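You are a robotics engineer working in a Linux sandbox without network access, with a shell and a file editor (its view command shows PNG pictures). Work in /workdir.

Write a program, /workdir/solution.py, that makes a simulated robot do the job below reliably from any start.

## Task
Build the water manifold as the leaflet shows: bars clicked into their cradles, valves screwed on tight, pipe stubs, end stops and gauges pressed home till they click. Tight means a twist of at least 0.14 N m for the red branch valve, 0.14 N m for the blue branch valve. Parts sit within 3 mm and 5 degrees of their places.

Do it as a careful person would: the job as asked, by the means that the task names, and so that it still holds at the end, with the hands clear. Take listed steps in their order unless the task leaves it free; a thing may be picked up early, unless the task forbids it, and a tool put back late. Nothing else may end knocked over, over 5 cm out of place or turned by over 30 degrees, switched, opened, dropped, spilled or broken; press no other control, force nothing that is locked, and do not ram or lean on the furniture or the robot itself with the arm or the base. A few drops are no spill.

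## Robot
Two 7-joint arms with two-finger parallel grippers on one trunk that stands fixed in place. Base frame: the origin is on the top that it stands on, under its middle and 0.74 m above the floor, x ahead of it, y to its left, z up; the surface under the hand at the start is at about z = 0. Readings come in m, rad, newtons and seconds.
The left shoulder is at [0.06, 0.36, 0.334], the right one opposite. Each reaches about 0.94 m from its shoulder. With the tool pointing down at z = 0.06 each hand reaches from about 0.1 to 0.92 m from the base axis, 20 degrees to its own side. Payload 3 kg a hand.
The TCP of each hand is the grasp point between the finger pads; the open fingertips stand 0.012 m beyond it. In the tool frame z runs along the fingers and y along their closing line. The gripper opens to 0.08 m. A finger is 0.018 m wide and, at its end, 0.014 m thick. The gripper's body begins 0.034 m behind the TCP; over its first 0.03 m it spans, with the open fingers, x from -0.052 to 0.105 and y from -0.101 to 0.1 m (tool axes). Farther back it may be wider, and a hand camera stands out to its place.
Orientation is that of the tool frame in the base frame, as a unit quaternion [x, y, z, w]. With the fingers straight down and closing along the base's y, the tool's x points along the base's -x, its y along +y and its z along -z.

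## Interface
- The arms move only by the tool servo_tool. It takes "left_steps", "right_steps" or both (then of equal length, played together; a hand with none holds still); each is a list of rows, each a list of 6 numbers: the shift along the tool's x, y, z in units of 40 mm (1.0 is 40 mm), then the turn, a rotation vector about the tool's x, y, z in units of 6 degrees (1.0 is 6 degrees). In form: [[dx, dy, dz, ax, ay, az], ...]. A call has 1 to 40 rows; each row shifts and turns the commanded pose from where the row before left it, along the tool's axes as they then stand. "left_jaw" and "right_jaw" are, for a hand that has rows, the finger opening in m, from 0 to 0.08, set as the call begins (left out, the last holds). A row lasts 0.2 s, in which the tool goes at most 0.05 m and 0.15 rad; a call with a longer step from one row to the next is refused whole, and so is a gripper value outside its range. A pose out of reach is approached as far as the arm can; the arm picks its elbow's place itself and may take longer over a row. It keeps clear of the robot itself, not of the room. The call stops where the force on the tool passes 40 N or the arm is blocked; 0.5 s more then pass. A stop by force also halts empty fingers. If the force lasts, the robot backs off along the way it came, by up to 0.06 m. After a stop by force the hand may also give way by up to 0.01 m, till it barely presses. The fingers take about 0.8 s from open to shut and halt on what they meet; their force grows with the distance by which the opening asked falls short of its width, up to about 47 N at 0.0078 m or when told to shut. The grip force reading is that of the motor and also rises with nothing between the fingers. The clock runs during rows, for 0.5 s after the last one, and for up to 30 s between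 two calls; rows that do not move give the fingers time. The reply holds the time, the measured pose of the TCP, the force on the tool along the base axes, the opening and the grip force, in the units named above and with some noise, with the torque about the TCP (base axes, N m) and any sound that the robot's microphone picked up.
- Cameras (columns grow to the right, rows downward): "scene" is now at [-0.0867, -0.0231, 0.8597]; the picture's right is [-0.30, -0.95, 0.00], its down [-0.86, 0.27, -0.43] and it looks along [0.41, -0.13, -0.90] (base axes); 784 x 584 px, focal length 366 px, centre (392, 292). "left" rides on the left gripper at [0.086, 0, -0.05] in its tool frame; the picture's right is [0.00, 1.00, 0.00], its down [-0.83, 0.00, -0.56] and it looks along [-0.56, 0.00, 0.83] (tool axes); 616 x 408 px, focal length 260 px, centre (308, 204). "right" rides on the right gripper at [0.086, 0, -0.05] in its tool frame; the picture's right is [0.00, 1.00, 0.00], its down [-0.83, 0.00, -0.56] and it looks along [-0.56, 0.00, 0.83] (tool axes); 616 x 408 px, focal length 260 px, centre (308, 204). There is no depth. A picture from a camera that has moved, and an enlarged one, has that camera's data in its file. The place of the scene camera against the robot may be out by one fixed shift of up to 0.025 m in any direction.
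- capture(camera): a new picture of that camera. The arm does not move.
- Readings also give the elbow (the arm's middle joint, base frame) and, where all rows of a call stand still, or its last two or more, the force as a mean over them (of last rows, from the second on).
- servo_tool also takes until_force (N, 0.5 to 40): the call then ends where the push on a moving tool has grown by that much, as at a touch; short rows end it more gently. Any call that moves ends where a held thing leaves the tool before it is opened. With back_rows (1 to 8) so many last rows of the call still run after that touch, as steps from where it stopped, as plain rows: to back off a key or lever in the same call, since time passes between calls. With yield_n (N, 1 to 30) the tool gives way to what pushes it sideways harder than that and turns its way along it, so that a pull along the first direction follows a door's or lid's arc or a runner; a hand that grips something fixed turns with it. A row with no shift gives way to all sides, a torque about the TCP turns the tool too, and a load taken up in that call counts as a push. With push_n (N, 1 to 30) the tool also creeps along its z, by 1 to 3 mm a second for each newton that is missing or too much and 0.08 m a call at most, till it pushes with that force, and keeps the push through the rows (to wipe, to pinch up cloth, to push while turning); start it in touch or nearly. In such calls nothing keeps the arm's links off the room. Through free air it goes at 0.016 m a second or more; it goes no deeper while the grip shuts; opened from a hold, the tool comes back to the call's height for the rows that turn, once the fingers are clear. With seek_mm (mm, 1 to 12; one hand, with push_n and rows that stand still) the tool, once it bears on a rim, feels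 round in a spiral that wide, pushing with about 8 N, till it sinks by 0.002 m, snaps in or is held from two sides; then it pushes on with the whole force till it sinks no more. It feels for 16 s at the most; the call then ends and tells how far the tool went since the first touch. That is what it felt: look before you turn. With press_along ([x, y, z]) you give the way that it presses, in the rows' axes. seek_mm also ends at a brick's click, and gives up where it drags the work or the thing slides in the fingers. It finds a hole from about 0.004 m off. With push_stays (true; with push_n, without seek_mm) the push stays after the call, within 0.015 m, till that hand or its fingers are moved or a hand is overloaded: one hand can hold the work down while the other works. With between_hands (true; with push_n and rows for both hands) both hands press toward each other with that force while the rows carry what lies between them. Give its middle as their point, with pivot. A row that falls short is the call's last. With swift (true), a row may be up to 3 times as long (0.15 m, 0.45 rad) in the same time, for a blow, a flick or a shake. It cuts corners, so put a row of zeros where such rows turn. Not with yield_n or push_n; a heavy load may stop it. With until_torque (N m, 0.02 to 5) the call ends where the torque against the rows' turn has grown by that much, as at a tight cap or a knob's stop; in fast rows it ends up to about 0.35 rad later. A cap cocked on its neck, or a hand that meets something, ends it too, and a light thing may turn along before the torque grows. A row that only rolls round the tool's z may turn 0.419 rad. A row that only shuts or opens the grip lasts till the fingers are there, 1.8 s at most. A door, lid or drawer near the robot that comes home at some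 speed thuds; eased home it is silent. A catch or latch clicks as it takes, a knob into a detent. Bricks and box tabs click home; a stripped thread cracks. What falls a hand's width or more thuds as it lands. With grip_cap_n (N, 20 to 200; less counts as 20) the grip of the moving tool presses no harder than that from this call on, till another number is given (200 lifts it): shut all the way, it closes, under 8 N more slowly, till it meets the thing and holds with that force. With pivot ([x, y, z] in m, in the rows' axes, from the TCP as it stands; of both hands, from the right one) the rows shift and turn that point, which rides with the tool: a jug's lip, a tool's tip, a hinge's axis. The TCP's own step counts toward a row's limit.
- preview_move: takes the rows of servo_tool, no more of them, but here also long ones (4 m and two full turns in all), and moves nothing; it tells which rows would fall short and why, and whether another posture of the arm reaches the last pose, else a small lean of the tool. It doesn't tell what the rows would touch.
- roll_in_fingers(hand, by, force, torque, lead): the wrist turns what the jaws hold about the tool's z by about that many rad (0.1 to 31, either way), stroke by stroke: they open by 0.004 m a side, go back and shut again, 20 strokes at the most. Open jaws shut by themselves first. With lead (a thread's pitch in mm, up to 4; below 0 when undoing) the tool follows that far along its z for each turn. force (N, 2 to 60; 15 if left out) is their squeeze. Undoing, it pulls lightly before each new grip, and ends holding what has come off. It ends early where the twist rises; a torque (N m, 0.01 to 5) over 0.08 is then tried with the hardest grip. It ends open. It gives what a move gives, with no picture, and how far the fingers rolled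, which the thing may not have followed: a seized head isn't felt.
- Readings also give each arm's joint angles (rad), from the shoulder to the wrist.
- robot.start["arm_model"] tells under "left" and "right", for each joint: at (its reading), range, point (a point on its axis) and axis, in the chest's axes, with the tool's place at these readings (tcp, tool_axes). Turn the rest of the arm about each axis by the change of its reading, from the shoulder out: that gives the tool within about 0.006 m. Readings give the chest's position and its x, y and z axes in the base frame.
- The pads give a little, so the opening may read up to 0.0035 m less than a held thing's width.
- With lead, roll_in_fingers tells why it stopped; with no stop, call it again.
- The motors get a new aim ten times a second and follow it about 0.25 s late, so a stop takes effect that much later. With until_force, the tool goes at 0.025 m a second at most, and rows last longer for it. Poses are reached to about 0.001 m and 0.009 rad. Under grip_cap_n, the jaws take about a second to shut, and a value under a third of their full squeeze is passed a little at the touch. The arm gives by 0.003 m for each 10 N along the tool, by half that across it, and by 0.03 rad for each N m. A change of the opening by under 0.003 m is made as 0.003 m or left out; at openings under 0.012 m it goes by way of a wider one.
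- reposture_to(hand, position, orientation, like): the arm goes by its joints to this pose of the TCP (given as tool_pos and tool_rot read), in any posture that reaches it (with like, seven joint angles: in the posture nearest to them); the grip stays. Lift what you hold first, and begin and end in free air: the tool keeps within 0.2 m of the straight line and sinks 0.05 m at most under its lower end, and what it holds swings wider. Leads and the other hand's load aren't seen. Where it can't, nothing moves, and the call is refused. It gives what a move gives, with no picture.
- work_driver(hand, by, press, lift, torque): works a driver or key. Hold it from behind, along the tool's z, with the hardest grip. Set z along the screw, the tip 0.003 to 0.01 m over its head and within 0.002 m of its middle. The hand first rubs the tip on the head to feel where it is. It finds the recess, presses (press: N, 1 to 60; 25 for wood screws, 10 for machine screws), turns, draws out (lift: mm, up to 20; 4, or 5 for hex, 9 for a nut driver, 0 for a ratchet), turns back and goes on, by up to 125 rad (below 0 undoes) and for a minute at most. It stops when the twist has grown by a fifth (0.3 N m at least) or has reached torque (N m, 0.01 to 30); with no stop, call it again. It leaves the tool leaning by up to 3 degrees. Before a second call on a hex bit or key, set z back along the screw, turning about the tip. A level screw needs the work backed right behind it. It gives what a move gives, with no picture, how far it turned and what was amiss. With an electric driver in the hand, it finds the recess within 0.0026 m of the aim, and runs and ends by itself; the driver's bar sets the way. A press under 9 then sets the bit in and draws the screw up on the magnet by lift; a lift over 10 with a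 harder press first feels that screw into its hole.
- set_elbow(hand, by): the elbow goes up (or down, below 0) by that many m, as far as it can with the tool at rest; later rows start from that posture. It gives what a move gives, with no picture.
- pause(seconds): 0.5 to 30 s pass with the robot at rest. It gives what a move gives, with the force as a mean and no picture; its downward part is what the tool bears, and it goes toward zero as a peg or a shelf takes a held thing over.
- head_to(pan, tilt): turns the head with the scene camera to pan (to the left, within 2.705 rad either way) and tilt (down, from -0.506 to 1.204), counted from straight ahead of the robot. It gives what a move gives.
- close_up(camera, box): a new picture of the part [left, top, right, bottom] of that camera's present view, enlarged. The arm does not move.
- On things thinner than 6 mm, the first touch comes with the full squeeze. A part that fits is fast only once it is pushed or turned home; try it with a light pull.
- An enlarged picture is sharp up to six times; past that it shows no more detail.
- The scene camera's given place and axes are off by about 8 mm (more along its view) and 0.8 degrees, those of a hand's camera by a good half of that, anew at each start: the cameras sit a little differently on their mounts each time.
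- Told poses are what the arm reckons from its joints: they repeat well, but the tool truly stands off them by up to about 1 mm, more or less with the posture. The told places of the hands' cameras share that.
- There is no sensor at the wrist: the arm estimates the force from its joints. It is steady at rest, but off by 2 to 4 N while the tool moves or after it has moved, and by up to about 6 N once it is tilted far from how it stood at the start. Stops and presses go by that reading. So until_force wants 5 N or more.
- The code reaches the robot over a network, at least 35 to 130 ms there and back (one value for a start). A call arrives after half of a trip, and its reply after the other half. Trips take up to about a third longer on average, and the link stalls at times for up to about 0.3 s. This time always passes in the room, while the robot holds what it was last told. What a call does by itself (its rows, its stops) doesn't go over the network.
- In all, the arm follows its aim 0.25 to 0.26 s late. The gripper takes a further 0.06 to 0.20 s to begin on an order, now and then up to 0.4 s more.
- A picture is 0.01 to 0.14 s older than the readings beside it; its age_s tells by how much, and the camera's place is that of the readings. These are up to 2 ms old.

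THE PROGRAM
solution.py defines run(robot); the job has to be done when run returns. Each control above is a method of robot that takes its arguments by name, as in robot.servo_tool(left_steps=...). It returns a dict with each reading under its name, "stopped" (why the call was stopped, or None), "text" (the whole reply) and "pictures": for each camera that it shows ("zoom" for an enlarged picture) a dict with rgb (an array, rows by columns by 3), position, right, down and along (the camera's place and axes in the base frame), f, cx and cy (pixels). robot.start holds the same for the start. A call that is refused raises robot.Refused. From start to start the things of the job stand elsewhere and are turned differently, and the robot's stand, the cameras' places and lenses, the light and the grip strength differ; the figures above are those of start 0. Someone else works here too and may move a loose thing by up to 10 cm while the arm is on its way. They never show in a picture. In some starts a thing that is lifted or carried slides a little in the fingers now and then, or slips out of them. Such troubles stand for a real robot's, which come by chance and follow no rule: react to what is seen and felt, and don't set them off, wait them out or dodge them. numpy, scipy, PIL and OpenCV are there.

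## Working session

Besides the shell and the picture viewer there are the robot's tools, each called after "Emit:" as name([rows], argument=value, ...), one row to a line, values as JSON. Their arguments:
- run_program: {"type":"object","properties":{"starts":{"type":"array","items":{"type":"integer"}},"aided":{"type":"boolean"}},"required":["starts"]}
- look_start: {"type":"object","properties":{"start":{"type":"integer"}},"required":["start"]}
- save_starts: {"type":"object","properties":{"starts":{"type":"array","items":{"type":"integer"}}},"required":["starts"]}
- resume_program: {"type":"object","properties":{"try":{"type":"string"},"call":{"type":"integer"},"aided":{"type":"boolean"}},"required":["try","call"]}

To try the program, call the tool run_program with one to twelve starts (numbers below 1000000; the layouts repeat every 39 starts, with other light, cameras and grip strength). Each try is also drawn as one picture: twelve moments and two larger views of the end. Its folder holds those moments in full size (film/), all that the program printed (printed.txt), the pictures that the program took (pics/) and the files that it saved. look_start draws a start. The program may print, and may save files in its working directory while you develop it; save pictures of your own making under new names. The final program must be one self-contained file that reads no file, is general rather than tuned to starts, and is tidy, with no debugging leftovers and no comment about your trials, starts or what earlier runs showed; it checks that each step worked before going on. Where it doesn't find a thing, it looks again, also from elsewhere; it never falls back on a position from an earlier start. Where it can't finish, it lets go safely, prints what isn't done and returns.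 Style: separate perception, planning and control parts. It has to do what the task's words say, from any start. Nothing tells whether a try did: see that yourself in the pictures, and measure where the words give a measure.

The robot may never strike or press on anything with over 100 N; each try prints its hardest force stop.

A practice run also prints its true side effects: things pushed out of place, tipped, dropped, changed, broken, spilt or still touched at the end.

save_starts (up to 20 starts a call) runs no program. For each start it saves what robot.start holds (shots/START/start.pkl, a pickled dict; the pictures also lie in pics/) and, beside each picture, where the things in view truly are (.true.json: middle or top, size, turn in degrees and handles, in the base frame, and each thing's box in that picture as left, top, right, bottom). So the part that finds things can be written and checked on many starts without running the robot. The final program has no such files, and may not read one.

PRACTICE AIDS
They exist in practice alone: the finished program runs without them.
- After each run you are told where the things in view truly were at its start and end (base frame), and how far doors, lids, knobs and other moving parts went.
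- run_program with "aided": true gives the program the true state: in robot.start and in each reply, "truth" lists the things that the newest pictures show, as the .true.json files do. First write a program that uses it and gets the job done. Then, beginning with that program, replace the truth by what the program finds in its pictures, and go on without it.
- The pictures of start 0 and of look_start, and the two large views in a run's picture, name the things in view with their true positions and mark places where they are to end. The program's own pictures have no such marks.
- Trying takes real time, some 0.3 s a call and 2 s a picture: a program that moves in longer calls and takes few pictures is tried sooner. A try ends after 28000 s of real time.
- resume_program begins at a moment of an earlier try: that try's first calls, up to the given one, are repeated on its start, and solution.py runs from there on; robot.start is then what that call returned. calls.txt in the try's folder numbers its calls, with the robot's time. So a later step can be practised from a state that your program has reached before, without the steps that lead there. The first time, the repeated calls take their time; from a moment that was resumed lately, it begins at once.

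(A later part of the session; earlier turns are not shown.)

```bash
cd /workdir && wc -l src/*.py && cat src/70_skills.py
```

```text
   124 src/00_head.py
    83 src/10_solids.py
   170 src/12_parts.py
   132 src/20_view.py
   210 src/24_fit.py
   377 src/26_find.py
   101 src/30_scene.py
   142 src/40_kin.py
   180 src/42_room.py
    66 src/44_station.py
   137 src/46_grasp.py
   339 src/48_plan.py
   169 src/60_body.py
   137 src/62_pilot.py
   409 src/70_skills.py
   172 src/80_job.py
  2948 total


# ======================================================================================
# Control: handling the parts
# ======================================================================================

THREAD_TURNS, THREAD_PITCH = 3, 1.5 * MM
THREAD_PUSH = 13  # N, to set a valve on the start of its thread
TOUCH = 6  # N, a force that is surely more than the reading's error
WEIGHTS = {"bar": 5.5, "valve": 2.0}  # N; the other parts weigh next to nothing
# A part that has gone in stands less than this above its place.
SUNK = {**dict.fromkeys(DEPTHS, 13 * MM), "bar": 3.5 * MM, "valve": 8.3 * MM}


class Astray(Setback):
    """A part is not where it was put."""

    def __init__(self, part):
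        super().__init__(f"the {part} is not where it was put")
        self.part = part


class Fitter:
    """Takes parts, sets them down, puts them on and presses them home."""

    def __init__(self, pilot, planner):
        self.pilot, self.planner = pilot, planner
        self.body, self.scene = pilot.body, pilot.scene
        self.move = self.hold = None  # the move whose part is in a hand, and how it sits there

    # --- Taking and leaving -----------------------------------------------------------

    def approach(self, move):
        """Goes over a part and looks; gives the tool pose to take it in, or None if things have changed."""
        hand, thing, planned = move.hand, move.thing, move.thing.pose
        self.pilot.go_empty(move.pick, move.grasp.opening)
        views = self.pilot.look(hand)
        self.scene.update(views, thing.middle, 0.1)
        if thing in self.scene.loose and not self.scene.confirm(thing, views):
            self.scene.loose.remove(thing)
        tool = thing.pose @ inverse(planned) @ move.grasp.tool
        distance, angle = gap(tool, move.grasp.tool)
        if thing in self.scene.loose and distance < 8 * MM and angle < 10 * DEG and np.isfinite(
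                crowding(self.pilot.room(hand), tool[None], Load(move.grasp.opening), PICK_LIFT, 0.7 * MM)[0]):
            return tool
        return None

    def lower(self, hand, tool, force=9):
        """Brings the tool gently to a pose; gives how far above it a touch stopped it."""
        stopped = self.body.glide(hand, tool, until_force=force)
        if stopped and self.body.tool(hand)[2, 3] - tool[2, 3] > 2 * MM:
            before = self.body.force(hand)[2]
            self.body.stay(hand, 2)
            if max(before, self.body.force(hand)[2]) < 3:
                stopped = self.body.glide(hand, tool, until_force=force)
        return max(self.body.tool(hand)[2, 3] - tool[2, 3], 0.0) if stopped else 0.0

    def lift(self, hand, height):
        return self.body.glide(hand, raised(self.body.aims[hand], height), step=0.012)

    def take(self, move, tool):
        body, hand = self.body, move.hand
        body.glide(hand, raised(tool, PICK_LIFT), still=1)
        if self.lower(hand, raised(tool, 1 * MM)) > 2 * MM:
            raise Setback(f"something is in the way to the {move.thing}")
        body.settle(hand, tool)
        off = (inverse(body.tool(hand)) @ tool)[:3, 3] * (1 - EY)
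        body.stay(hand, jaw=0.0)
        if abs(body.width(hand) + 1 * MM - move.grasp.width) > 4.5 * MM:
            body.stay(hand, jaw=move.grasp.opening)
            raise Setback(f"the fingers missed the {move.thing}")
        self.scene.loose.remove(move.thing)
        self.move, self.hold = move, shift(*off) @ move.grasp.hold
        if move.way != "slide":
            self.lift(hand, PICK_LIFT)
        self.check_grip()
        if move.way != "slide" and move.thing.kind == "bar":
            self.study_hold()

    def check_grip(self):
        if self.body.width(self.move.hand) < self.move.grasp.width - 9 * MM:
            raise Setback(f"the {self.move.thing} slipped out of the fingers")

    def held(self):
        return Thing(self.move.thing.kind, self.move.thing.colour, self.body.tool(self.move.hand) @ self.hold)

    def bring(self, station):
        self.pilot.go(station, Load(self.body.width(station.hand), self.move.thing, self.hold))
        self.check_grip()

    def study_hold(self):
        """Sees how the part sits in the fingers; gives the views."""
        hand = self.move.hand
        views = self.pilot.look(hand, close=True)
        self.check_grip()
        part = self.held()
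        if fit_in_hand(part, self.body.tool(hand), self.body.width(hand), views, self.scene.things) > 0.2:
            self.hold = inverse(self.body.tool(hand)) @ part.pose
        return views

    def release(self, lift):
        """Opens the fingers and raises the hand; gives the pose that the part was left in."""
        move, pose = self.move, self.held().pose
        self.body.stay(move.hand, jaw=move.grasp.opening)
        self.move = None
        self.lift(move.hand, lift)
        return pose

    def set_down(self, station, target):
        """Leaves the held part in a pose on the bench."""
        move, hand = self.move, self.move.hand
        self.bring(station)
        self.scene.update(self.study_hold(), target[:3, 3], 0.1, [self.held()])
        floor = carry(target, move.thing.shape.corners)[:, 2].min()
        for tool in [*between(station.tool, target @ inverse(self.hold), 3)[::-1], station.tool]:
            tool = raised(tool, floor - 0.5 * MM - carry(tool @ self.hold, move.thing.shape.corners)[:, 2].min())
            fall = 1 * MM - carry(tool, Load(move.grasp.opening).shape.corners)[:, 2].min()
            if fall <= 0:
                break
        tool = raised(tool, max(fall, 0))
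        self.body.glide(hand, raised(tool, station.lift), still=1)
        zero = self.body.force(hand)
        short = self.lower(hand, tool)
        self.check_grip()
        if short > 10 * MM and not (move.thing.racked and self.seek(hand, tool) < 10 * MM):
            raise Setback(f"something is where the {move.thing} was to go")
        self.bear(hand, zero, 1)
        self.leave(station.lift)

    def leave(self, lift):
        """Lets go of a part on the bench, and looks how it came to rest."""
        thing, hand = self.move.thing, self.move.hand
        thing.pose = self.release(lift)
        thing.pose = at_rest(thing.kind, thing.pose, BOARD_TOP * self.scene.on_board(thing))
        self.scene.loose.append(thing)
        if not self.scene.confirm(thing, self.pilot.look(hand)):
            self.scene.loose.remove(thing)
            self.pilot.look_over(thing.middle)

    def slide(self, move):
        stopped = self.body.glide(move.hand, raised(move.target @ inverse(self.hold), 0.5 * MM), step=0.008, turn=0.05,
                                  until_force=20)
        self.leave(move.drop.lift)
        if stopped:
            raise Setback(f"the {move.thing} would not slide")

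    # --- Putting on -------------------------------------------------------------------

    def aim(self, place):
        """Looks at the held part and at what it goes on; gives the tool pose that has the part home."""
        views, nominal = self.study_hold(), place.base.part if place.base else self.scene.board
        base = Thing(nominal.kind, nominal.colour, nominal.pose)
        turn = 0.0 if base.kind in ROUND else 0.1 if base.kind == "valve" else 0.004
        others = without(self.scene.things, nominal) + [self.held()]
        if fit(base, views, others, frame(p=base.middle), (1.5 * MM, 1.5 * MM, 0, 0, 0, turn)) < 0.15:
            base.pose = nominal.pose
            score, _, shown = agreement(base, views, others)
            if place.base and self.body.pops and score < -0.3 and shown > 0.2:
                raise Astray(nominal)
        moved = base.pose @ inverse(nominal.pose)
        if base.kind == "valve":  # how its lever stands doesn't matter to a stub
            moved = frame(p=base.pose[:3, 3] - nominal.pose[:3, 3])
        return moved @ self.move.target @ inverse(self.hold)

    def seek(self, hand, home):
        """Feels round for the hole; gives how far above home the tool then is."""
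        tool = self.body.tool(hand)
        self.body.stay(hand, 3, push_n=10, seek_mm=5, press_along=(-tool[2, :3]).tolist())
        return self.body.tool(hand)[2, 3] - home[2, 3]

    def feel_down(self, hand, zero, floor, least, force=TOUCH):
        """Lowers the tool till it bears on something or is this far over a floor; gives how far over it is.

        It gives way sideways, and takes shorter steps near the floor and in touch.
        """
        body = self.body
        for _ in range(24):
            excess, height = body.force(hand) - zero, body.tool(hand)[2, 3] - floor
            sideways = GIVE[:2] * excess[:2] * (np.linalg.norm(excess[:2]) > 4)
            step = 3 * MM if height > 5 * MM and excess[2] < 4 else 1.2 * MM
            if height < least or excess[2] > force or body.nudge(hand, (*sideways, -step)):
                break
        return body.tool(hand)[2, 3] - floor

    def put_on(self, place):
        """Lowers the held part into its place; gives the force reading of no touch, and the tool's home height."""
        body, hand, kind = self.body, self.move.hand, place.part.kind
        for height in DEPTHS[kind] + np.array([18, 5]) * MM:
            home = self.aim(place)
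            if gap(home, self.move.drop.tool)[1] > 20 * DEG:
                raise Setback(f"the {place.part} has turned in the fingers")
            stopped = body.glide(hand, raised(home, height), step=0.008, still=2, until_force=12)
            if stopped and gap(body.tool(hand), raised(home, height))[0] > 4 * MM:
                raise Setback(f"something is where the {place.part} was to go")
        body.settle(hand, raised(home, height))
        body.nudge(hand, -2 * MM * EZ)
        zero, level, floor = body.force(hand), body.moment(hand), home[2, 3]
        self.feel_down(hand, zero, floor, 8 * MM)
        borne_at = np.cross(EZ, body.moment(hand) - level)
        rim = 12 * MM if kind == "bar" else SUNK[kind]
        for least, force in ((-3 * MM, TOUCH), (rim, 2 * TOUCH), (-3 * MM, TOUCH)):  # a firmer push finds a chamfer
            height = self.feel_down(hand, zero, floor, least, force)
        if height > rim:
            self.seek(hand, home)
        if kind == "bar":
            along = place.part.pose[:3, 0]
            self.ease_in(hand, zero, floor, -np.copysign(1, borne_at @ along) * along)
        self.check_grip()
        return zero, floor

    def ease_in(self, hand, zero, floor, direction):
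        """Draws a bar whose end rests on a cradle's wall along till it drops in: one way, then the other."""
        for way, steps in ((direction, 5), (-direction, 9)):
            for _ in range(steps):
                if self.feel_down(hand, zero, floor, -3 * MM) < SUNK["bar"]:
                    return
                if (zero - self.body.force(hand)) @ way > 12 or self.body.nudge(hand, 1 * MM * way):
                    break

    def bear(self, hand, zero, wanted, clicks=np.inf):
        """Makes the hand press down with a force, giving way sideways, unless so many clicks are in before.

        It reckons with the stiffest arm when it eases off, so that it never pulls.
        """
        for _ in range(7):
            excess = self.body.force(hand) - zero - wanted * EZ
            settled = abs(excess[2]) < 2.5 and np.linalg.norm(excess[:2]) < 4
            give = GIVE * (1, 1, 0.4 if excess[2] > 0 else 0.7)
            if settled or self.body.clicks >= clicks or self.body.nudge(hand, give * excess):
                break

    def press(self, hand, zero, clicks, most=34):
        """Presses down harder and harder till so many clicks are in, and tells whether they are."""
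        for wanted in np.linspace(12, most - zero[2], 6):
            self.bear(hand, zero, wanted, clicks)
        return self.body.clicks >= clicks

    def mount(self, place):
        """Puts the held part on and lets go.

        Only a round part that has slid right in is clicked home in the hand: any other would strain the bar's catch.
        """
        body, hand, kind, lift = self.body, self.move.hand, place.part.kind, self.move.drop.lift
        self.bring(self.move.drop)
        clicks = body.clicks + (kind != "valve")
        for _ in range(3):
            zero, floor = self.put_on(place)
            height = body.tool(hand)[2, 3] - floor
            if height < SUNK[kind]:
                if kind == "valve":
                    self.bear(hand, zero, THREAD_PUSH)
                elif kind != "bar" and height < 4 * MM:
                    self.press(hand, zero, clicks)
                self.bear(hand, zero, WEIGHTS.get(kind, 3) + 4)
                place.clicks = clicks
                self.scene.mounted.append(place.part)
                self.release(lift)
                return
            self.lift(hand, floor + DEPTHS[kind] + 15 * MM - body.aims[hand][2, 3])
        raise Setback(f"the {place.part} does not go in")

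    def press_home(self, part, clicks):
        """Presses on a mounted part with the shut fingers till so many clicks are in."""
        body, station = self.body, self.planner.pressing_station(part)
        if station is None:
            raise OutOfReach(f"no hand gets over the {part}")
        hand = station.hand
        self.go(station, 0.0)
        self.lower(hand, raised(station.tool, SUNK[part.kind] + 7 * MM))
        body.nudge(hand, -2 * MM * EZ)
        zero = body.force(hand)
        there = self.feel_down(hand, zero, station.tool[2, 3], -6 * MM) > -5 * MM
        if there and not self.press(hand, zero, clicks, 37):
            body.nudge(hand, -3 * MM * EZ)
        self.lift(hand, station.hover[2, 3] - body.aims[hand][2, 3])
        if not there:
            raise Astray(part)

    def go(self, station, opening):
        """Takes an empty hand to a station, which is shunned from then on if that fails."""
        self.planner.shunned.append(station)
        self.pilot.go_empty(station, opening)
        self.planner.shunned.pop()


class Screwer:
    """Screws a valve down, stroke by stroke, by the flats of its neck.

    A tight valve forces the jaws apart as they turn on. That is felt, and it keeps the twist within bounds.
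    The thread has whole turns, so the lever ends up the way it stood when the thread was started.
    """
    HEIGHT, OPENING = VALVE_TOP + 4 * MM, 36 * MM
    SQUEEZE, LEAN = 28, 1.5 * MM  # N in the grip; how far the hand is pushed down against the arm's give
    LEG = 20 * DEG  # so far it turns between two readings of the jaws
    HEADROOM = 1.5 * MM  # the hand is this much higher over a valve that is not yet down, to clear its lever
    RISE = 6.3 * MM  # lifts a valve well off its thread, not off its stud
    OVERRUN = 0.7 * DEG  # tightening takes the lever this much farther on
    LEEWAY = 4.5 * DEG

    def __init__(self, fitter, place):
        self.fitter, self.body, self.place, self.valve = fitter, fitter.body, place, place.part
        found = fitter.planner.turning_station(carry(self.valve.pose, self.HEIGHT * EZ), self.OPENING)
        if found is None:
            raise OutOfReach(f"no hand has room to turn the {self.valve}")
        self.station, self.back, self.on = found
        self.hand, self.angle = self.station.hand, 0.0

    def roll(self, angle, offset=None):
        self.angle += angle
        return self.body.roll(self.hand, angle, offset)

    def study(self):
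        """The valve on its stud, as the hand above sees it from both sides of its lever."""
        views, rated, valve = [], [], self.valve
        middle, aside = (self.back + self.on) / 2, np.array([35, -35]) * DEG
        facing = middle + wrap(heading(self.station.tool[:3, 0]) - heading(valve.pose[:3, 0]) - middle)
        for angle in np.clip(facing, self.back + aside[0], self.on - aside[0]) + aside:
            self.roll(angle - self.angle)
            views += self.fitter.pilot.look(self.hand, close=True)[1:]
        others = without(self.fitter.scene.things, valve)
        for yaw in ALL_ROUND[::2]:
            seen = Thing(valve.kind, valve.colour, valve.pose @ shift(z=2 * MM) @ spin(EZ, yaw))
            rated.append((agreement(seen, views, others)[0], seen))
        seen = max(rated, key=lambda r: r[0])[1]
        fit(seen, views, others, seen.pose, (1 * MM, 1 * MM, 3 * MM, 0, 0, 0.3))
        if agreement(seen, views, others)[0] < 0.15 and not self.place.turns:
            raise Astray(valve)
        return seen

    def come_down(self, seen, angle):
        """Lowers the open jaws round the neck, square to the first pair of flats from a roll angle on."""
        body, hand = self.body, self.hand
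        square = heading(body.aims[hand][:3, 0]) - heading(seen.pose[:3, 0]) - NECK_FLATS / 2
        self.roll(angle - self.angle + (square + self.angle - angle) % NECK_FLATS)
        height = self.station.tool[2, 3] + self.HEADROOM * max(1 - self.place.turns / THREAD_TURNS, 0)
        tool = frame(pointing_down(heading(-body.aims[hand][:3, 0])), (*seen.pose[:2, 3], height))
        if self.fitter.lower(hand, tool) > 2 * MM:
            raise Setback(f"something is in the way to the {self.valve}")
        body.settle(hand, tool)

    def askew(self, seen):
        """By how much the lever has to turn clockwise to stand as the leaflet shows it."""
        return wrap(heading(seen.pose[:3, 0]) - heading(self.valve.pose[:3, 0]))

    def restart_thread(self, seen, turn):
        """Lifts the valve off the start of its thread, and sets it on again turned clockwise by an angle."""
        body, hand = self.body, self.hand
        self.come_down(seen, min(self.back + max(-turn, 0), self.on - NECK_FLATS))
        free = body.tool(hand)[:3, 3]
        body.stay(hand, jaw=0.0, grip_cap_n=self.SQUEEZE)
        gripped = body.tool(hand)[:3, 3]
        body.nudge(hand, (*(gripped - free)[:2], gripped[2] + self.RISE - body.aims[hand][2, 3]))
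        self.roll(np.clip(self.angle + turn, self.back, self.on) - self.angle, np.zeros(3))
        body.nudge(hand, (2.5 * MM - self.RISE) * EZ)
        zero = body.force(hand)
        for push in (THREAD_PUSH, WEIGHTS["valve"] + 4):
            self.fitter.bear(hand, zero, push)
        body.stay(hand, jaw=self.OPENING, grip_cap_n=200)
        self.fitter.lift(hand, self.station.lift)

    def set_lever(self):
        """Makes sure that a valve starts its thread with the lever right; gives it as it is then seen."""
        for tries_left in (2, 1, 0):
            seen = self.study()
            turn = self.askew(seen) - self.OVERRUN
            if self.place.turns or abs(turn) < self.LEEWAY - self.OVERRUN or not tries_left:
                return seen
            self.restart_thread(seen, turn)

    def stroke(self, way, most):
        """Grips the valve and turns it, following it, by some turns at most; tells whether it has met an end."""
        body, hand, widths, at_end = self.body, self.hand, [], False
        free, level, share = body.tool(hand)[:3, 3], body.aims[hand][2, 3], way * self.LEG / (2 * np.pi)
        body.stay(hand, jaw=0.0, grip_cap_n=200 if self.place.tight else self.SQUEEZE)
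        body.nudge(hand, -self.LEAN * EZ)
        while self.back <= self.angle + way * self.LEG <= self.on and len(widths) * abs(share) < most and not at_end:
            widths.append(body.width(hand))
            pulled = (body.tool(hand)[:3, 3] - free) * (1, 1, 0)
            free = free + pulled
            if self.roll(way * self.LEG, pulled - share * THREAD_PITCH * EZ):
                break
            at_end = body.width(hand) > min(widths) + 0.5 * MM
        body.stay(hand, jaw=self.OPENING, grip_cap_n=200)
        body.nudge(hand, (level - self.HEADROOM * len(widths) * share / THREAD_TURNS - body.aims[hand][2, 3]) * EZ)
        self.place.turns += len(widths) * share
        return at_end

    def drive(self, seen, way):
        """Turns the valve to the end of its thread: clockwise if the way is 1, back and off it if it is -1."""
        place, first, at_end = self.place, self.back if way > 0 else self.on - NECK_FLATS, False
        last = place.turns + (THREAD_TURNS + 1 if way > 0 else -THREAD_TURNS - 0.15)
        self.come_down(seen, first)
        while way * (last - place.turns) > 0 and not at_end:
            self.roll(-((self.angle - first) // NECK_FLATS) * NECK_FLATS)
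            at_end = self.stroke(way, abs(last - place.turns))
            place.tight = at_end and way > 0 and place.turns > THREAD_TURNS - 0.5
        if way < 0 and place.turns < 0.5:
            place.turns = 0.0
        self.fitter.lift(self.hand, self.station.lift)

    def screw(self):
        """Screws the valve tight. If its thread took late and the lever ends askew, it undoes it and starts over."""
        self.fitter.go(self.station, self.OPENING)
        for tries_left in (2, 1, 0):
            self.drive(self.set_lever(), 1)
            seen = self.study()
            if not self.place.tight or abs(self.askew(seen)) < self.LEEWAY or not tries_left:
                return
            self.drive(seen, -1)
```

```bash
cd /workdir && cat src/80_job.py
```

```text
# ======================================================================================
# The job
# ======================================================================================

class Job:
    """Works through the leaflet, and deals with what goes wrong on the way."""

    def __init__(self, robot):
        self.body = Body(robot)
        self.pilot = Pilot(self.body)
        self.scene = self.pilot.scene
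        self.planner = Planner(self.body.arms, self.scene, self.body.posture)
        self.fitter = Fitter(self.pilot, self.planner)
        self.places, self.mendings = [], 0

    def carry_out(self, move, place=None):
        """Makes a move, unless the look before it shows that it has to be planned anew."""
        fitter = self.fitter
        try:
            tool = fitter.approach(move)
            if tool is None:
                if move.thing not in self.scene.loose and self.scene.missing():
                    self.planner.shunned.append(move.pick)
                    self.pilot.look_over(move.thing.middle)
                return
            fitter.take(move, tool)
            if move.way == "mount":
                fitter.mount(place)
            elif move.way == "slide":
                fitter.slide(move)
            else:
                fitter.set_down(move.drop, move.target)
        except Setback as setback:
            self.planner.shunned += [move.drop if fitter.move else move.pick] * (1 + isinstance(setback, OutOfReach))
            self.recover(move.hand, setback)

    def recover(self, hand, setback):
        """Puts back what a hand still holds, gets it clear, and looks how things stand."""
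        fitter, where = self.fitter, self.body.tool(hand)[:3, 3]
        if where[2] < 0.25:
            fitter.lift(hand, 0.04)
        if fitter.move and self.body.width(hand) > 5 * MM:
            where = fitter.move.thing.middle
            try:
                fitter.set_down(fitter.move.pick, fitter.move.thing.pose)
            except Setback as new_setback:
                setback = new_setback
                self.let_go()
        fitter.move = None
        if isinstance(setback, Astray):
            where = setback.part.middle
            self.undo(next(place for place in self.places if place.part is setback.part))
        if self.scene.missing() or not isinstance(setback, OutOfReach):
            self.pilot.look_over(where)

    def undo(self, place):
        """Counts a mounted part among the loose ones again, unless it is screwed on or carries another."""
        place.done = False
        if not place.turns and not any(p.base is place and p.part in self.scene.mounted for p in self.places):
            self.scene.mounted.remove(place.part)
            self.scene.loose.append(Thing(place.part.kind, place.part.colour, place.part.pose))
            place.clicks = 0

    def let_go(self):
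        """Lowers a held part onto whatever is under it, and opens the fingers."""
        fitter = self.fitter
        if fitter.move:
            hand = fitter.move.hand
            tool = self.body.tool(hand)
            if self.body.width(hand) > 5 * MM:
                fitter.lower(hand, raised(tool, -fitter.held().points[:, 2].min()))
            fitter.release(PICK_LIFT)

    def fetch(self, place):
        """Gets a part to its place."""
        offsets = iter([(0, 0), (0.06, 0.06), (-0.04, -0.06)])
        for _ in range(14):
            self.mend(place)
            if place.part in self.scene.mounted or (place.base and not place.base.done):
                return
            move = self.planner.next_move(place)
            if move:
                self.carry_out(move, place)
            elif (offset := next(offsets, None)) is None:
                return
            elif self.scene.missing():
                self.pilot.look_everywhere(offset)
            else:
                for part in self.planner.parts_for(place):
                    self.pilot.look_over(part.middle + np.r_[offset, 0])

    def attempt(self, skill, *arguments):
        try:
            skill(*arguments)
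        except Setback as setback:
            self.recover(min(HANDS, key=lambda h: self.body.tool(h)[2, 3]), setback)

    def screw(self, place):
        Screwer(self.fitter, place).screw()

    def press(self, part, clicks):
        """Presses on a mounted part if a click is wanting."""
        if part in self.scene.mounted and self.body.clicks < clicks:
            self.attempt(self.fitter.press_home, part, clicks)

    def mend(self, place):
        """Presses the bars again, that of a place first, if a click is wanting and a thing was heard to spring out."""
        clicks = max(place.clicks, self.clicks_due())
        if self.body.clicks >= clicks:
            self.mendings = 2 * self.body.pops
        elif self.mendings < 2 * self.body.pops:
            self.mendings += 1
            bars = [p.part for p in self.places if p.done and p.base is None]
            for bar in sorted(bars, key=lambda bar: bar is not place.bar):
                self.press(bar, clicks)

    def fasten(self, place):
        """Presses a mounted part till it clicks, or screws it tight. A bar that stays loose is to be put on anew."""
        is_valve = place.part.kind == "valve"
        for _ in range(3):
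            if not is_valve:
                self.press(place.part, place.clicks)
            self.mend(place)
            if is_valve and place.part in self.scene.mounted and not place.tight and place.turns < 2 * THREAD_TURNS + 1:
                self.attempt(self.screw, place)
        if place.part in self.scene.mounted:
            place.done = place.tight if is_valve else self.body.clicks >= place.clicks
            if not place.done and place.base is None:
                self.undo(place)

    def clicks_due(self):
        return sum(place.done and place.part.kind != "valve" for place in self.places)

    def work(self):
        self.pilot.survey()
        self.places = leaflet_steps(self.scene.board)
        for thing in list(self.planner.hemmed_in(self.places)):
            move = thing in self.scene.loose and self.planner.first_of([(thing, None, 1)])
            if move:
                self.carry_out(move)
        for place in self.places * 2:
            for _ in range(2):
                if not place.done and (place.base is None or place.base.done):
                    self.fetch(place)
                    self.fasten(place)
        for place in self.places:
            if place.done and place.part.kind in ("bar", "end stop", "gauge"):
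                self.press(place.part, self.clicks_due())

    def finish(self):
        """Gets the hands clear, and tells what is left undone."""
        self.let_go()
        for hand in HANDS:
            try:
                self.pilot.park(hand)
            except Setback:
                self.fitter.lift(hand, 0.1)
        undone = [str(place.part) for place in self.places if not place.done]
        if self.body.clicks < self.clicks_due():
            undone.append("a part that sprang out is not clicked in again")
        print("Not done: " + ", ".join(undone) if undone or not self.places else "The manifold is built.")


def run(robot):
    job = Job(robot)
    try:
        job.work()
    except (Setback, robot.Refused) as trouble:
        print(f"The work had to stop: {trouble}")
    job.finish()
```

```bash
cd /workdir && cat src/60_body.py && cat dev/x_redo.py && cat dev/cl.py dev/lg.py && diff /tmp/src_043/70_skills.py src/70_skills.py | head -150
```

```text
# ======================================================================================
# Control: the robot's calls
# ======================================================================================

GIVE = np.array([0.12, 0.12, 0.3]) * MM  # how far the arm yields for each newton
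PLAY = 0.9 * MM  # the arm follows its aim no closer than this


class Setback(Exception):
    """A step did not work out, and the job may go on another way."""


class OutOfReach(Setback):
    """The arm can't do what was planned; nothing has been touched."""


class Body:
    """Moves the arms and keeps their newest readings."""
    ROW_UNITS = np.repeat([40 * MM, 6 * DEG], 3)

    def __init__(self, robot):
        self.robot, self.reading, self.reply = robot, dict(robot.start), {}
        self.snaps = self.pops = 0  # how many things have been heard to click home, and to pop out
        self.arms = {hand: Arm(robot.start, hand) for hand in HANDS}
        self.aims = {hand: self.tool(hand) for hand in HANDS}  # the commanded poses, from which servo rows count

    def call(self, name, **arguments):
        self.reply = getattr(self.robot, name)(**arguments)
        self.reading.update(self.reply)
        heard = str(self.reply.get("heard", ""))
        self.snaps, self.pops = self.snaps + heard.count("snap"), self.pops + heard.count("pop")
        return self.reply

    @property
    def clicks(self):
        return self.snaps - self.pops

    def tool(self, hand):
        return frame(Rotation.from_quat(self.reading[hand + "_tool_rot"]).as_matrix(), self.reading[hand + "_tool_pos"])

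    def posture(self, hand):
        return np.array(self.reading[hand + "_joint angles"])

    def width(self, hand):
        return self.reading[hand + "_gripper_width"]

    def force(self, hand):
        return np.array(self.reply.get(hand + "_mean force", self.reading[hand + "_force"]))

    def moment(self, hand):
        return np.array(self.reading[hand + "_moment"])

    def balls(self, hand):
        return self.arms[hand].balls(self.posture(hand))

    def rest(self, seconds=0.5):
        self.call("pause", seconds=seconds)

    def note_aim(self, hand, aim):
        """Notes the commanded pose; an arm that was stopped or fell short aims where it is."""
        distance, angle = gap(aim, self.tool(hand))
        self.aims[hand] = self.tool(hand) if self.reply["stopped"] or distance > 20 * MM or angle > 0.1 else aim

    def rows(self, hand, poses, step, turn):
        """Servo rows through a list of poses."""
        rows, here = [], self.aims[hand]
        for goal in poses:
            distance, angle = gap(here, goal)
            for pose in between(here, goal, int(max(distance / step, angle / turn)) + 1):
                move = inverse(here) @ pose
                rows.append(np.r_[move[:3, 3], rotvec(move[:3, :3])] / self.ROW_UNITS)
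                here = pose
        return np.array(rows).tolist()

    def reaches(self, hand, goal):
        """Whether the robot itself deems a straight way to a pose possible."""
        rows = self.rows(hand, [goal], 0.02, 0.3)
        return f"{hand} hand would fall short" not in self.robot.preview_move(**{hand + "_steps": rows})

    def servo(self, hand, rows, jaw=None, **options):
        if jaw is not None:
            options[hand + "_jaw"] = float(jaw)
        self.call("servo_tool", **{hand + "_steps": rows}, **options)
        if "push_n" in options:
            self.note_aim(hand, raised(self.tool(hand), -GIVE[2] * options["push_n"]))
        else:
            self.note_aim(hand, functools.reduce(np.matmul, map(twist, rows * self.ROW_UNITS), self.aims[hand]))
        return self.reply["stopped"]

    def glide(self, hand, *poses, step=0.02, turn=0.1, still=0, **options):
        """Moves the tool on straight lines; tells why it was stopped, if it was."""
        rows = self.rows(hand, poses, step, turn) + [[0.0] * 6] * still
        for first in range(0, len(rows), 40):
            stopped = self.servo(hand, rows[first:first + 40], **options)
            if stopped:
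                return stopped
        return None

    def stay(self, hand, rows=1, **options):
        return self.servo(hand, [[0.0] * 6] * rows, **options)

    def nudge(self, hand, offset):
        """Shifts the commanded pose by an offset in the base frame, and waits for the force to settle."""
        return self.glide(hand, shift(*offset) @ self.aims[hand], step=3 * MM, still=3)

    def settle(self, hand, goal):
        """Brings the free tool to a pose, and takes out what it stands off by more than the arm's play."""
        self.glide(hand, goal, step=5 * MM, still=2)
        off = self.tool(hand)[:3, 3] - goal[:3, 3]
        if np.abs(off).max() > PLAY:
            self.nudge(hand, -off * (np.abs(off) > PLAY))

    def roll(self, hand, angle, offset=None):
        """Rolls the tool about its z: swiftly, or slowly with a small shift (base frame) on the way."""
        n = int(abs(angle) / (0.4 if offset is None else 0.12)) + 1
        along = np.zeros(3) if offset is None else offset @ self.tool(hand)[:3, :3]
        return self.servo(hand, [[*along / (n * 40 * MM), 0.0, 0.0, angle / (n * 6 * DEG)]] * n)

    def set_jaws(self, hand, opening):
        """Sets the empty fingers; they can't make a small change, and go by way of a narrower opening."""
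        if 1.5 * MM < abs(self.width(hand) - opening) < 4 * MM and opening > 0.02:
            self.stay(hand, jaw=opening - 8 * MM)
        if abs(self.width(hand) - opening) > 3 * MM:
            self.stay(hand, jaw=opening)

    def swing(self, hand, posture, tool=None, splits=2):
        """Goes by the joints to a posture; where the robot finds no way, by halves, and at last on a straight line."""
        arm = self.arms[hand]
        goal = arm.tool_pose(posture) if tool is None else tool
        try:
            reply = self.call("reposture_to", hand=hand, position=goal[:3, 3].tolist(), like=posture.tolist(),
                              orientation=Rotation.from_matrix(goal[:3, :3]).as_quat().tolist())
        except self.robot.Refused as refusal:
            if splits:
                self.swing(hand, (self.posture(hand) + posture) / 2, None, splits - 1)
                self.swing(hand, posture, tool, splits - 1)
            elif self.glide(hand, goal, still=1) or gap(self.tool(hand), goal)[0] > 5 * MM:
                raise OutOfReach(f"the {hand} arm can't get there") from refusal
        else:
            self.note_aim(hand, goal)
            if reply["stopped"]:
                raise Setback(f"the {hand} arm was stopped: {reply['stopped']}")

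    def travel(self, hand, route, tool=None):
        """Follows a route of postures in legs that are nearly straight for the tool."""
        arm, legs = self.arms[hand], []
        for a, b in zip(route, route[1:]):
            for n in range(1, 9):
                ends = a + np.linspace(0, 1, 2 * n + 1)[:, None] * (b - a)
                places = arm.tool_pose(ends)[:, :3, 3]
                bulge = np.linalg.norm(places[1::2] - (places[:-1:2] + places[2::2]) / 2, axis=1)
                if bulge.max() < 0.04 and np.abs(b - a)[:6].max() / n < 1.3:
                    break
            legs += list(ends[2::2])
        for k, posture in enumerate(legs):
            self.swing(hand, posture, tool if k == len(legs) - 1 else None)

    def picture(self, hand, part=None):
        if part is None:
            return self.robot.capture(camera=hand)["pictures"][hand]
        return self.robot.close_up(camera=hand, box=[float(v) for v in part])["pictures"]["zoom"]

    def fine_picture(self, hand):
        """The whole view at twice its size, put together from four enlarged quarters."""
        h, w = np.array(self.robot.start["pictures"][hand]["rgb"].shape[:2]) / 2
        quarters = [[self.picture(hand, (x, y, x + w, y + h)) for x in (0, w)] for y in (0, h)]
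        return {**quarters[0][0], "rgb": np.vstack([np.hstack([q["rgb"] for q in row]) for row in quarters])}


_sl=Screwer.set_lever
def _set_lever(self):
    k=_J['k']=_J.get('k',0)+1
    if k in (2,6) and not self.place.turns:
        seen=self.study();_log('  FORCED',k)
        self.restart_thread(seen,self.askew(seen)+(12*DEG if int(abs(self.body.reading['t'])*10)%2 else -12*DEG))
        if k==2: return self.study()
    return _sl(self)
Screwer.set_lever=_set_lever
import sys,pickle,numpy as np
from scipy.spatial.transform import Rotation as R
f=open('/workdir/runs/%s_start%s/calls.pkl'%(sys.argv[1],sys.argv[2]),'rb');a,b=map(int,sys.argv[3:5])
while 1:
    try: n,name,k,r=pickle.load(f)
    except Exception: break
    if a<=n<=b:
        h=k.get('hand') or ('left' if 'left_steps' in k else 'right' if 'right_steps' in k else None)
        if h is None: continue
        Rm=R.from_quat(r[h+'_tool_rot']).as_matrix();rows=np.array(k.get(h+'_steps',[[0]*6]));mv=Rm@rows[:,:3].sum(0)*40
        o={x.split('_')[-1] if 'jaw' in x else x:round(y,3) for x,y in k.items() if isinstance(y,(int,float))}
        print(n,'%.1f'%r['t'],name[:3],'mv',mv.round(1),'rz %.0f'%(rows[:,5].sum()*6),o or '','->',(np.array(r[h+'_tool_pos'])*1e3).round(1),'F',np.round(r.get(h+'_mean force',r[h+'_force']),0),'M',np.round(r[h+'_moment'],2),'w%.1f'%(r[h+'_gripper_width']*1e3),r.get('heard') or '','STOP' if r['stopped'] else '')
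import sys,re
# python3 dev/lg.py RUN START from to [width]: compact log by call numbers
a,b=int(sys.argv[3]),int(sys.argv[4]);w=int(sys.argv[5]) if len(sys.argv)>5 else 170
for l in open('/workdir/runs/%s_start%s/log.txt'%(sys.argv[1],sys.argv[2])):
    m=re.match(r'\s*[\d.]+ #(\d+) (.*)',l)
    if m and a<=int(m[1])<=b:
        s=re.sub(r'np.float64\(([^)]*)\)',r'\1',m[2]);s=re.sub(r'(\d\d)\.\d\b',r'\1',s).replace(', ',' ').replace(' heard None','').replace('(right hand)','R').replace('(left hand)','L').replace('(the readings are from after the stop)','')
        print(m[1],re.sub(r' +',' ',s)[:w])
160c160,162
<         moved = base.pose @ inverse(nominal.pose) if base.kind != "valve" else frame(p=base.pose[:3, 3] - nominal.pose[:3, 3])
---
>         moved = base.pose @ inverse(nominal.pose)
>         if base.kind == "valve":  # how its lever stands doesn't matter to a stub
>             moved = frame(p=base.pose[:3, 3] - nominal.pose[:3, 3])
184c186
<         """Lowers the held part into its place; gives the force reading of no touch, and the tool's height when it's home."""
---
>         """Lowers the held part into its place; gives the force reading of no touch, and the tool's home height."""
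293c295,296
<     RISE = 5 * MM  # lifts a valve off its thread, not off its stud
---
>     HEADROOM = 1.5 * MM  # the hand is this much higher over a valve that is not yet down, to clear its lever
>     RISE = 6.3 * MM  # lifts a valve well off its thread, not off its stud
332c335,336
<         tool = frame(pointing_down(heading(-body.aims[hand][:3, 0])), (*seen.pose[:2, 3], self.station.tool[2, 3]))
---
>         height = self.station.tool[2, 3] + self.HEADROOM * max(1 - self.place.turns / THREAD_TURNS, 0)
>         tool = frame(pointing_down(heading(-body.aims[hand][:3, 0])), (*seen.pose[:2, 3], height))
347c351,352
<         body.nudge(hand, (body.tool(hand)[:3, 3] - free) * (1, 1, 0) + self.RISE * EZ)
---
>         gripped = body.tool(hand)[:3, 3]
>         body.nudge(hand, (*(gripped - free)[:2], gripped[2] + self.RISE - body.aims[hand][2, 3]))
349c354
<         body.nudge(hand, -self.RISE / 2 * EZ)
---
>         body.nudge(hand, (2.5 * MM - self.RISE) * EZ)
365,368c370,373
<     def stroke(self, way):
<         """Grips the valve and turns it, following it; gives the angle, and whether it has met an end of its thread."""
<         body, hand, start, widths, at_end = self.body, self.hand, self.angle, [], False
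<         free, sinks = body.tool(hand)[:3, 3], THREAD_PITCH * self.LEG / (2 * np.pi)
---
>     def stroke(self, way, most):
>         """Grips the valve and turns it, following it, by some turns at most; tells whether it has met an end."""
>         body, hand, widths, at_end = self.body, self.hand, [], False
>         free, level, share = body.tool(hand)[:3, 3], body.aims[hand][2, 3], way * self.LEG / (2 * np.pi)
371c376
<         while self.back <= self.angle + way * self.LEG <= self.on and not at_end:
---
>         while self.back <= self.angle + way * self.LEG <= self.on and len(widths) * abs(share) < most and not at_end:
375c380
<             if self.roll(way * self.LEG, pulled - way * sinks * EZ):
---
>             if self.roll(way * self.LEG, pulled - share * THREAD_PITCH * EZ):
379,380c384,386
<         body.nudge(hand, (self.LEAN + len(widths) * sinks) * EZ)
<         return self.angle - start, at_end
---
>         body.nudge(hand, (level - self.HEADROOM * len(widths) * share / THREAD_TURNS - body.aims[hand][2, 3]) * EZ)
>         self.place.turns += len(widths) * share
>         return at_end
383,385c389,391
<         """Turns the valve to the end of its thread: clockwise if the way is 1, back if it is -1."""
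<         place, first = self.place, self.back if way > 0 else self.on - NECK_FLATS
<         before, at_end = place.turns, False
---
>         """Turns the valve to the end of its thread: clockwise if the way is 1, back and off it if it is -1."""
>         place, first, at_end = self.place, self.back if way > 0 else self.on - NECK_FLATS, False
>         last = place.turns + (THREAD_TURNS + 1 if way > 0 else -THREAD_TURNS - 0.15)
387c393
<         while abs(place.turns - before) < THREAD_TURNS + 1 and not at_end:
---
>         while way * (last - place.turns) > 0 and not at_end:
389,390c395
<             angle, at_end = self.stroke(way)
<             place.turns += angle / (2 * np.pi)
---
>             at_end = self.stroke(way, abs(last - place.turns))
```

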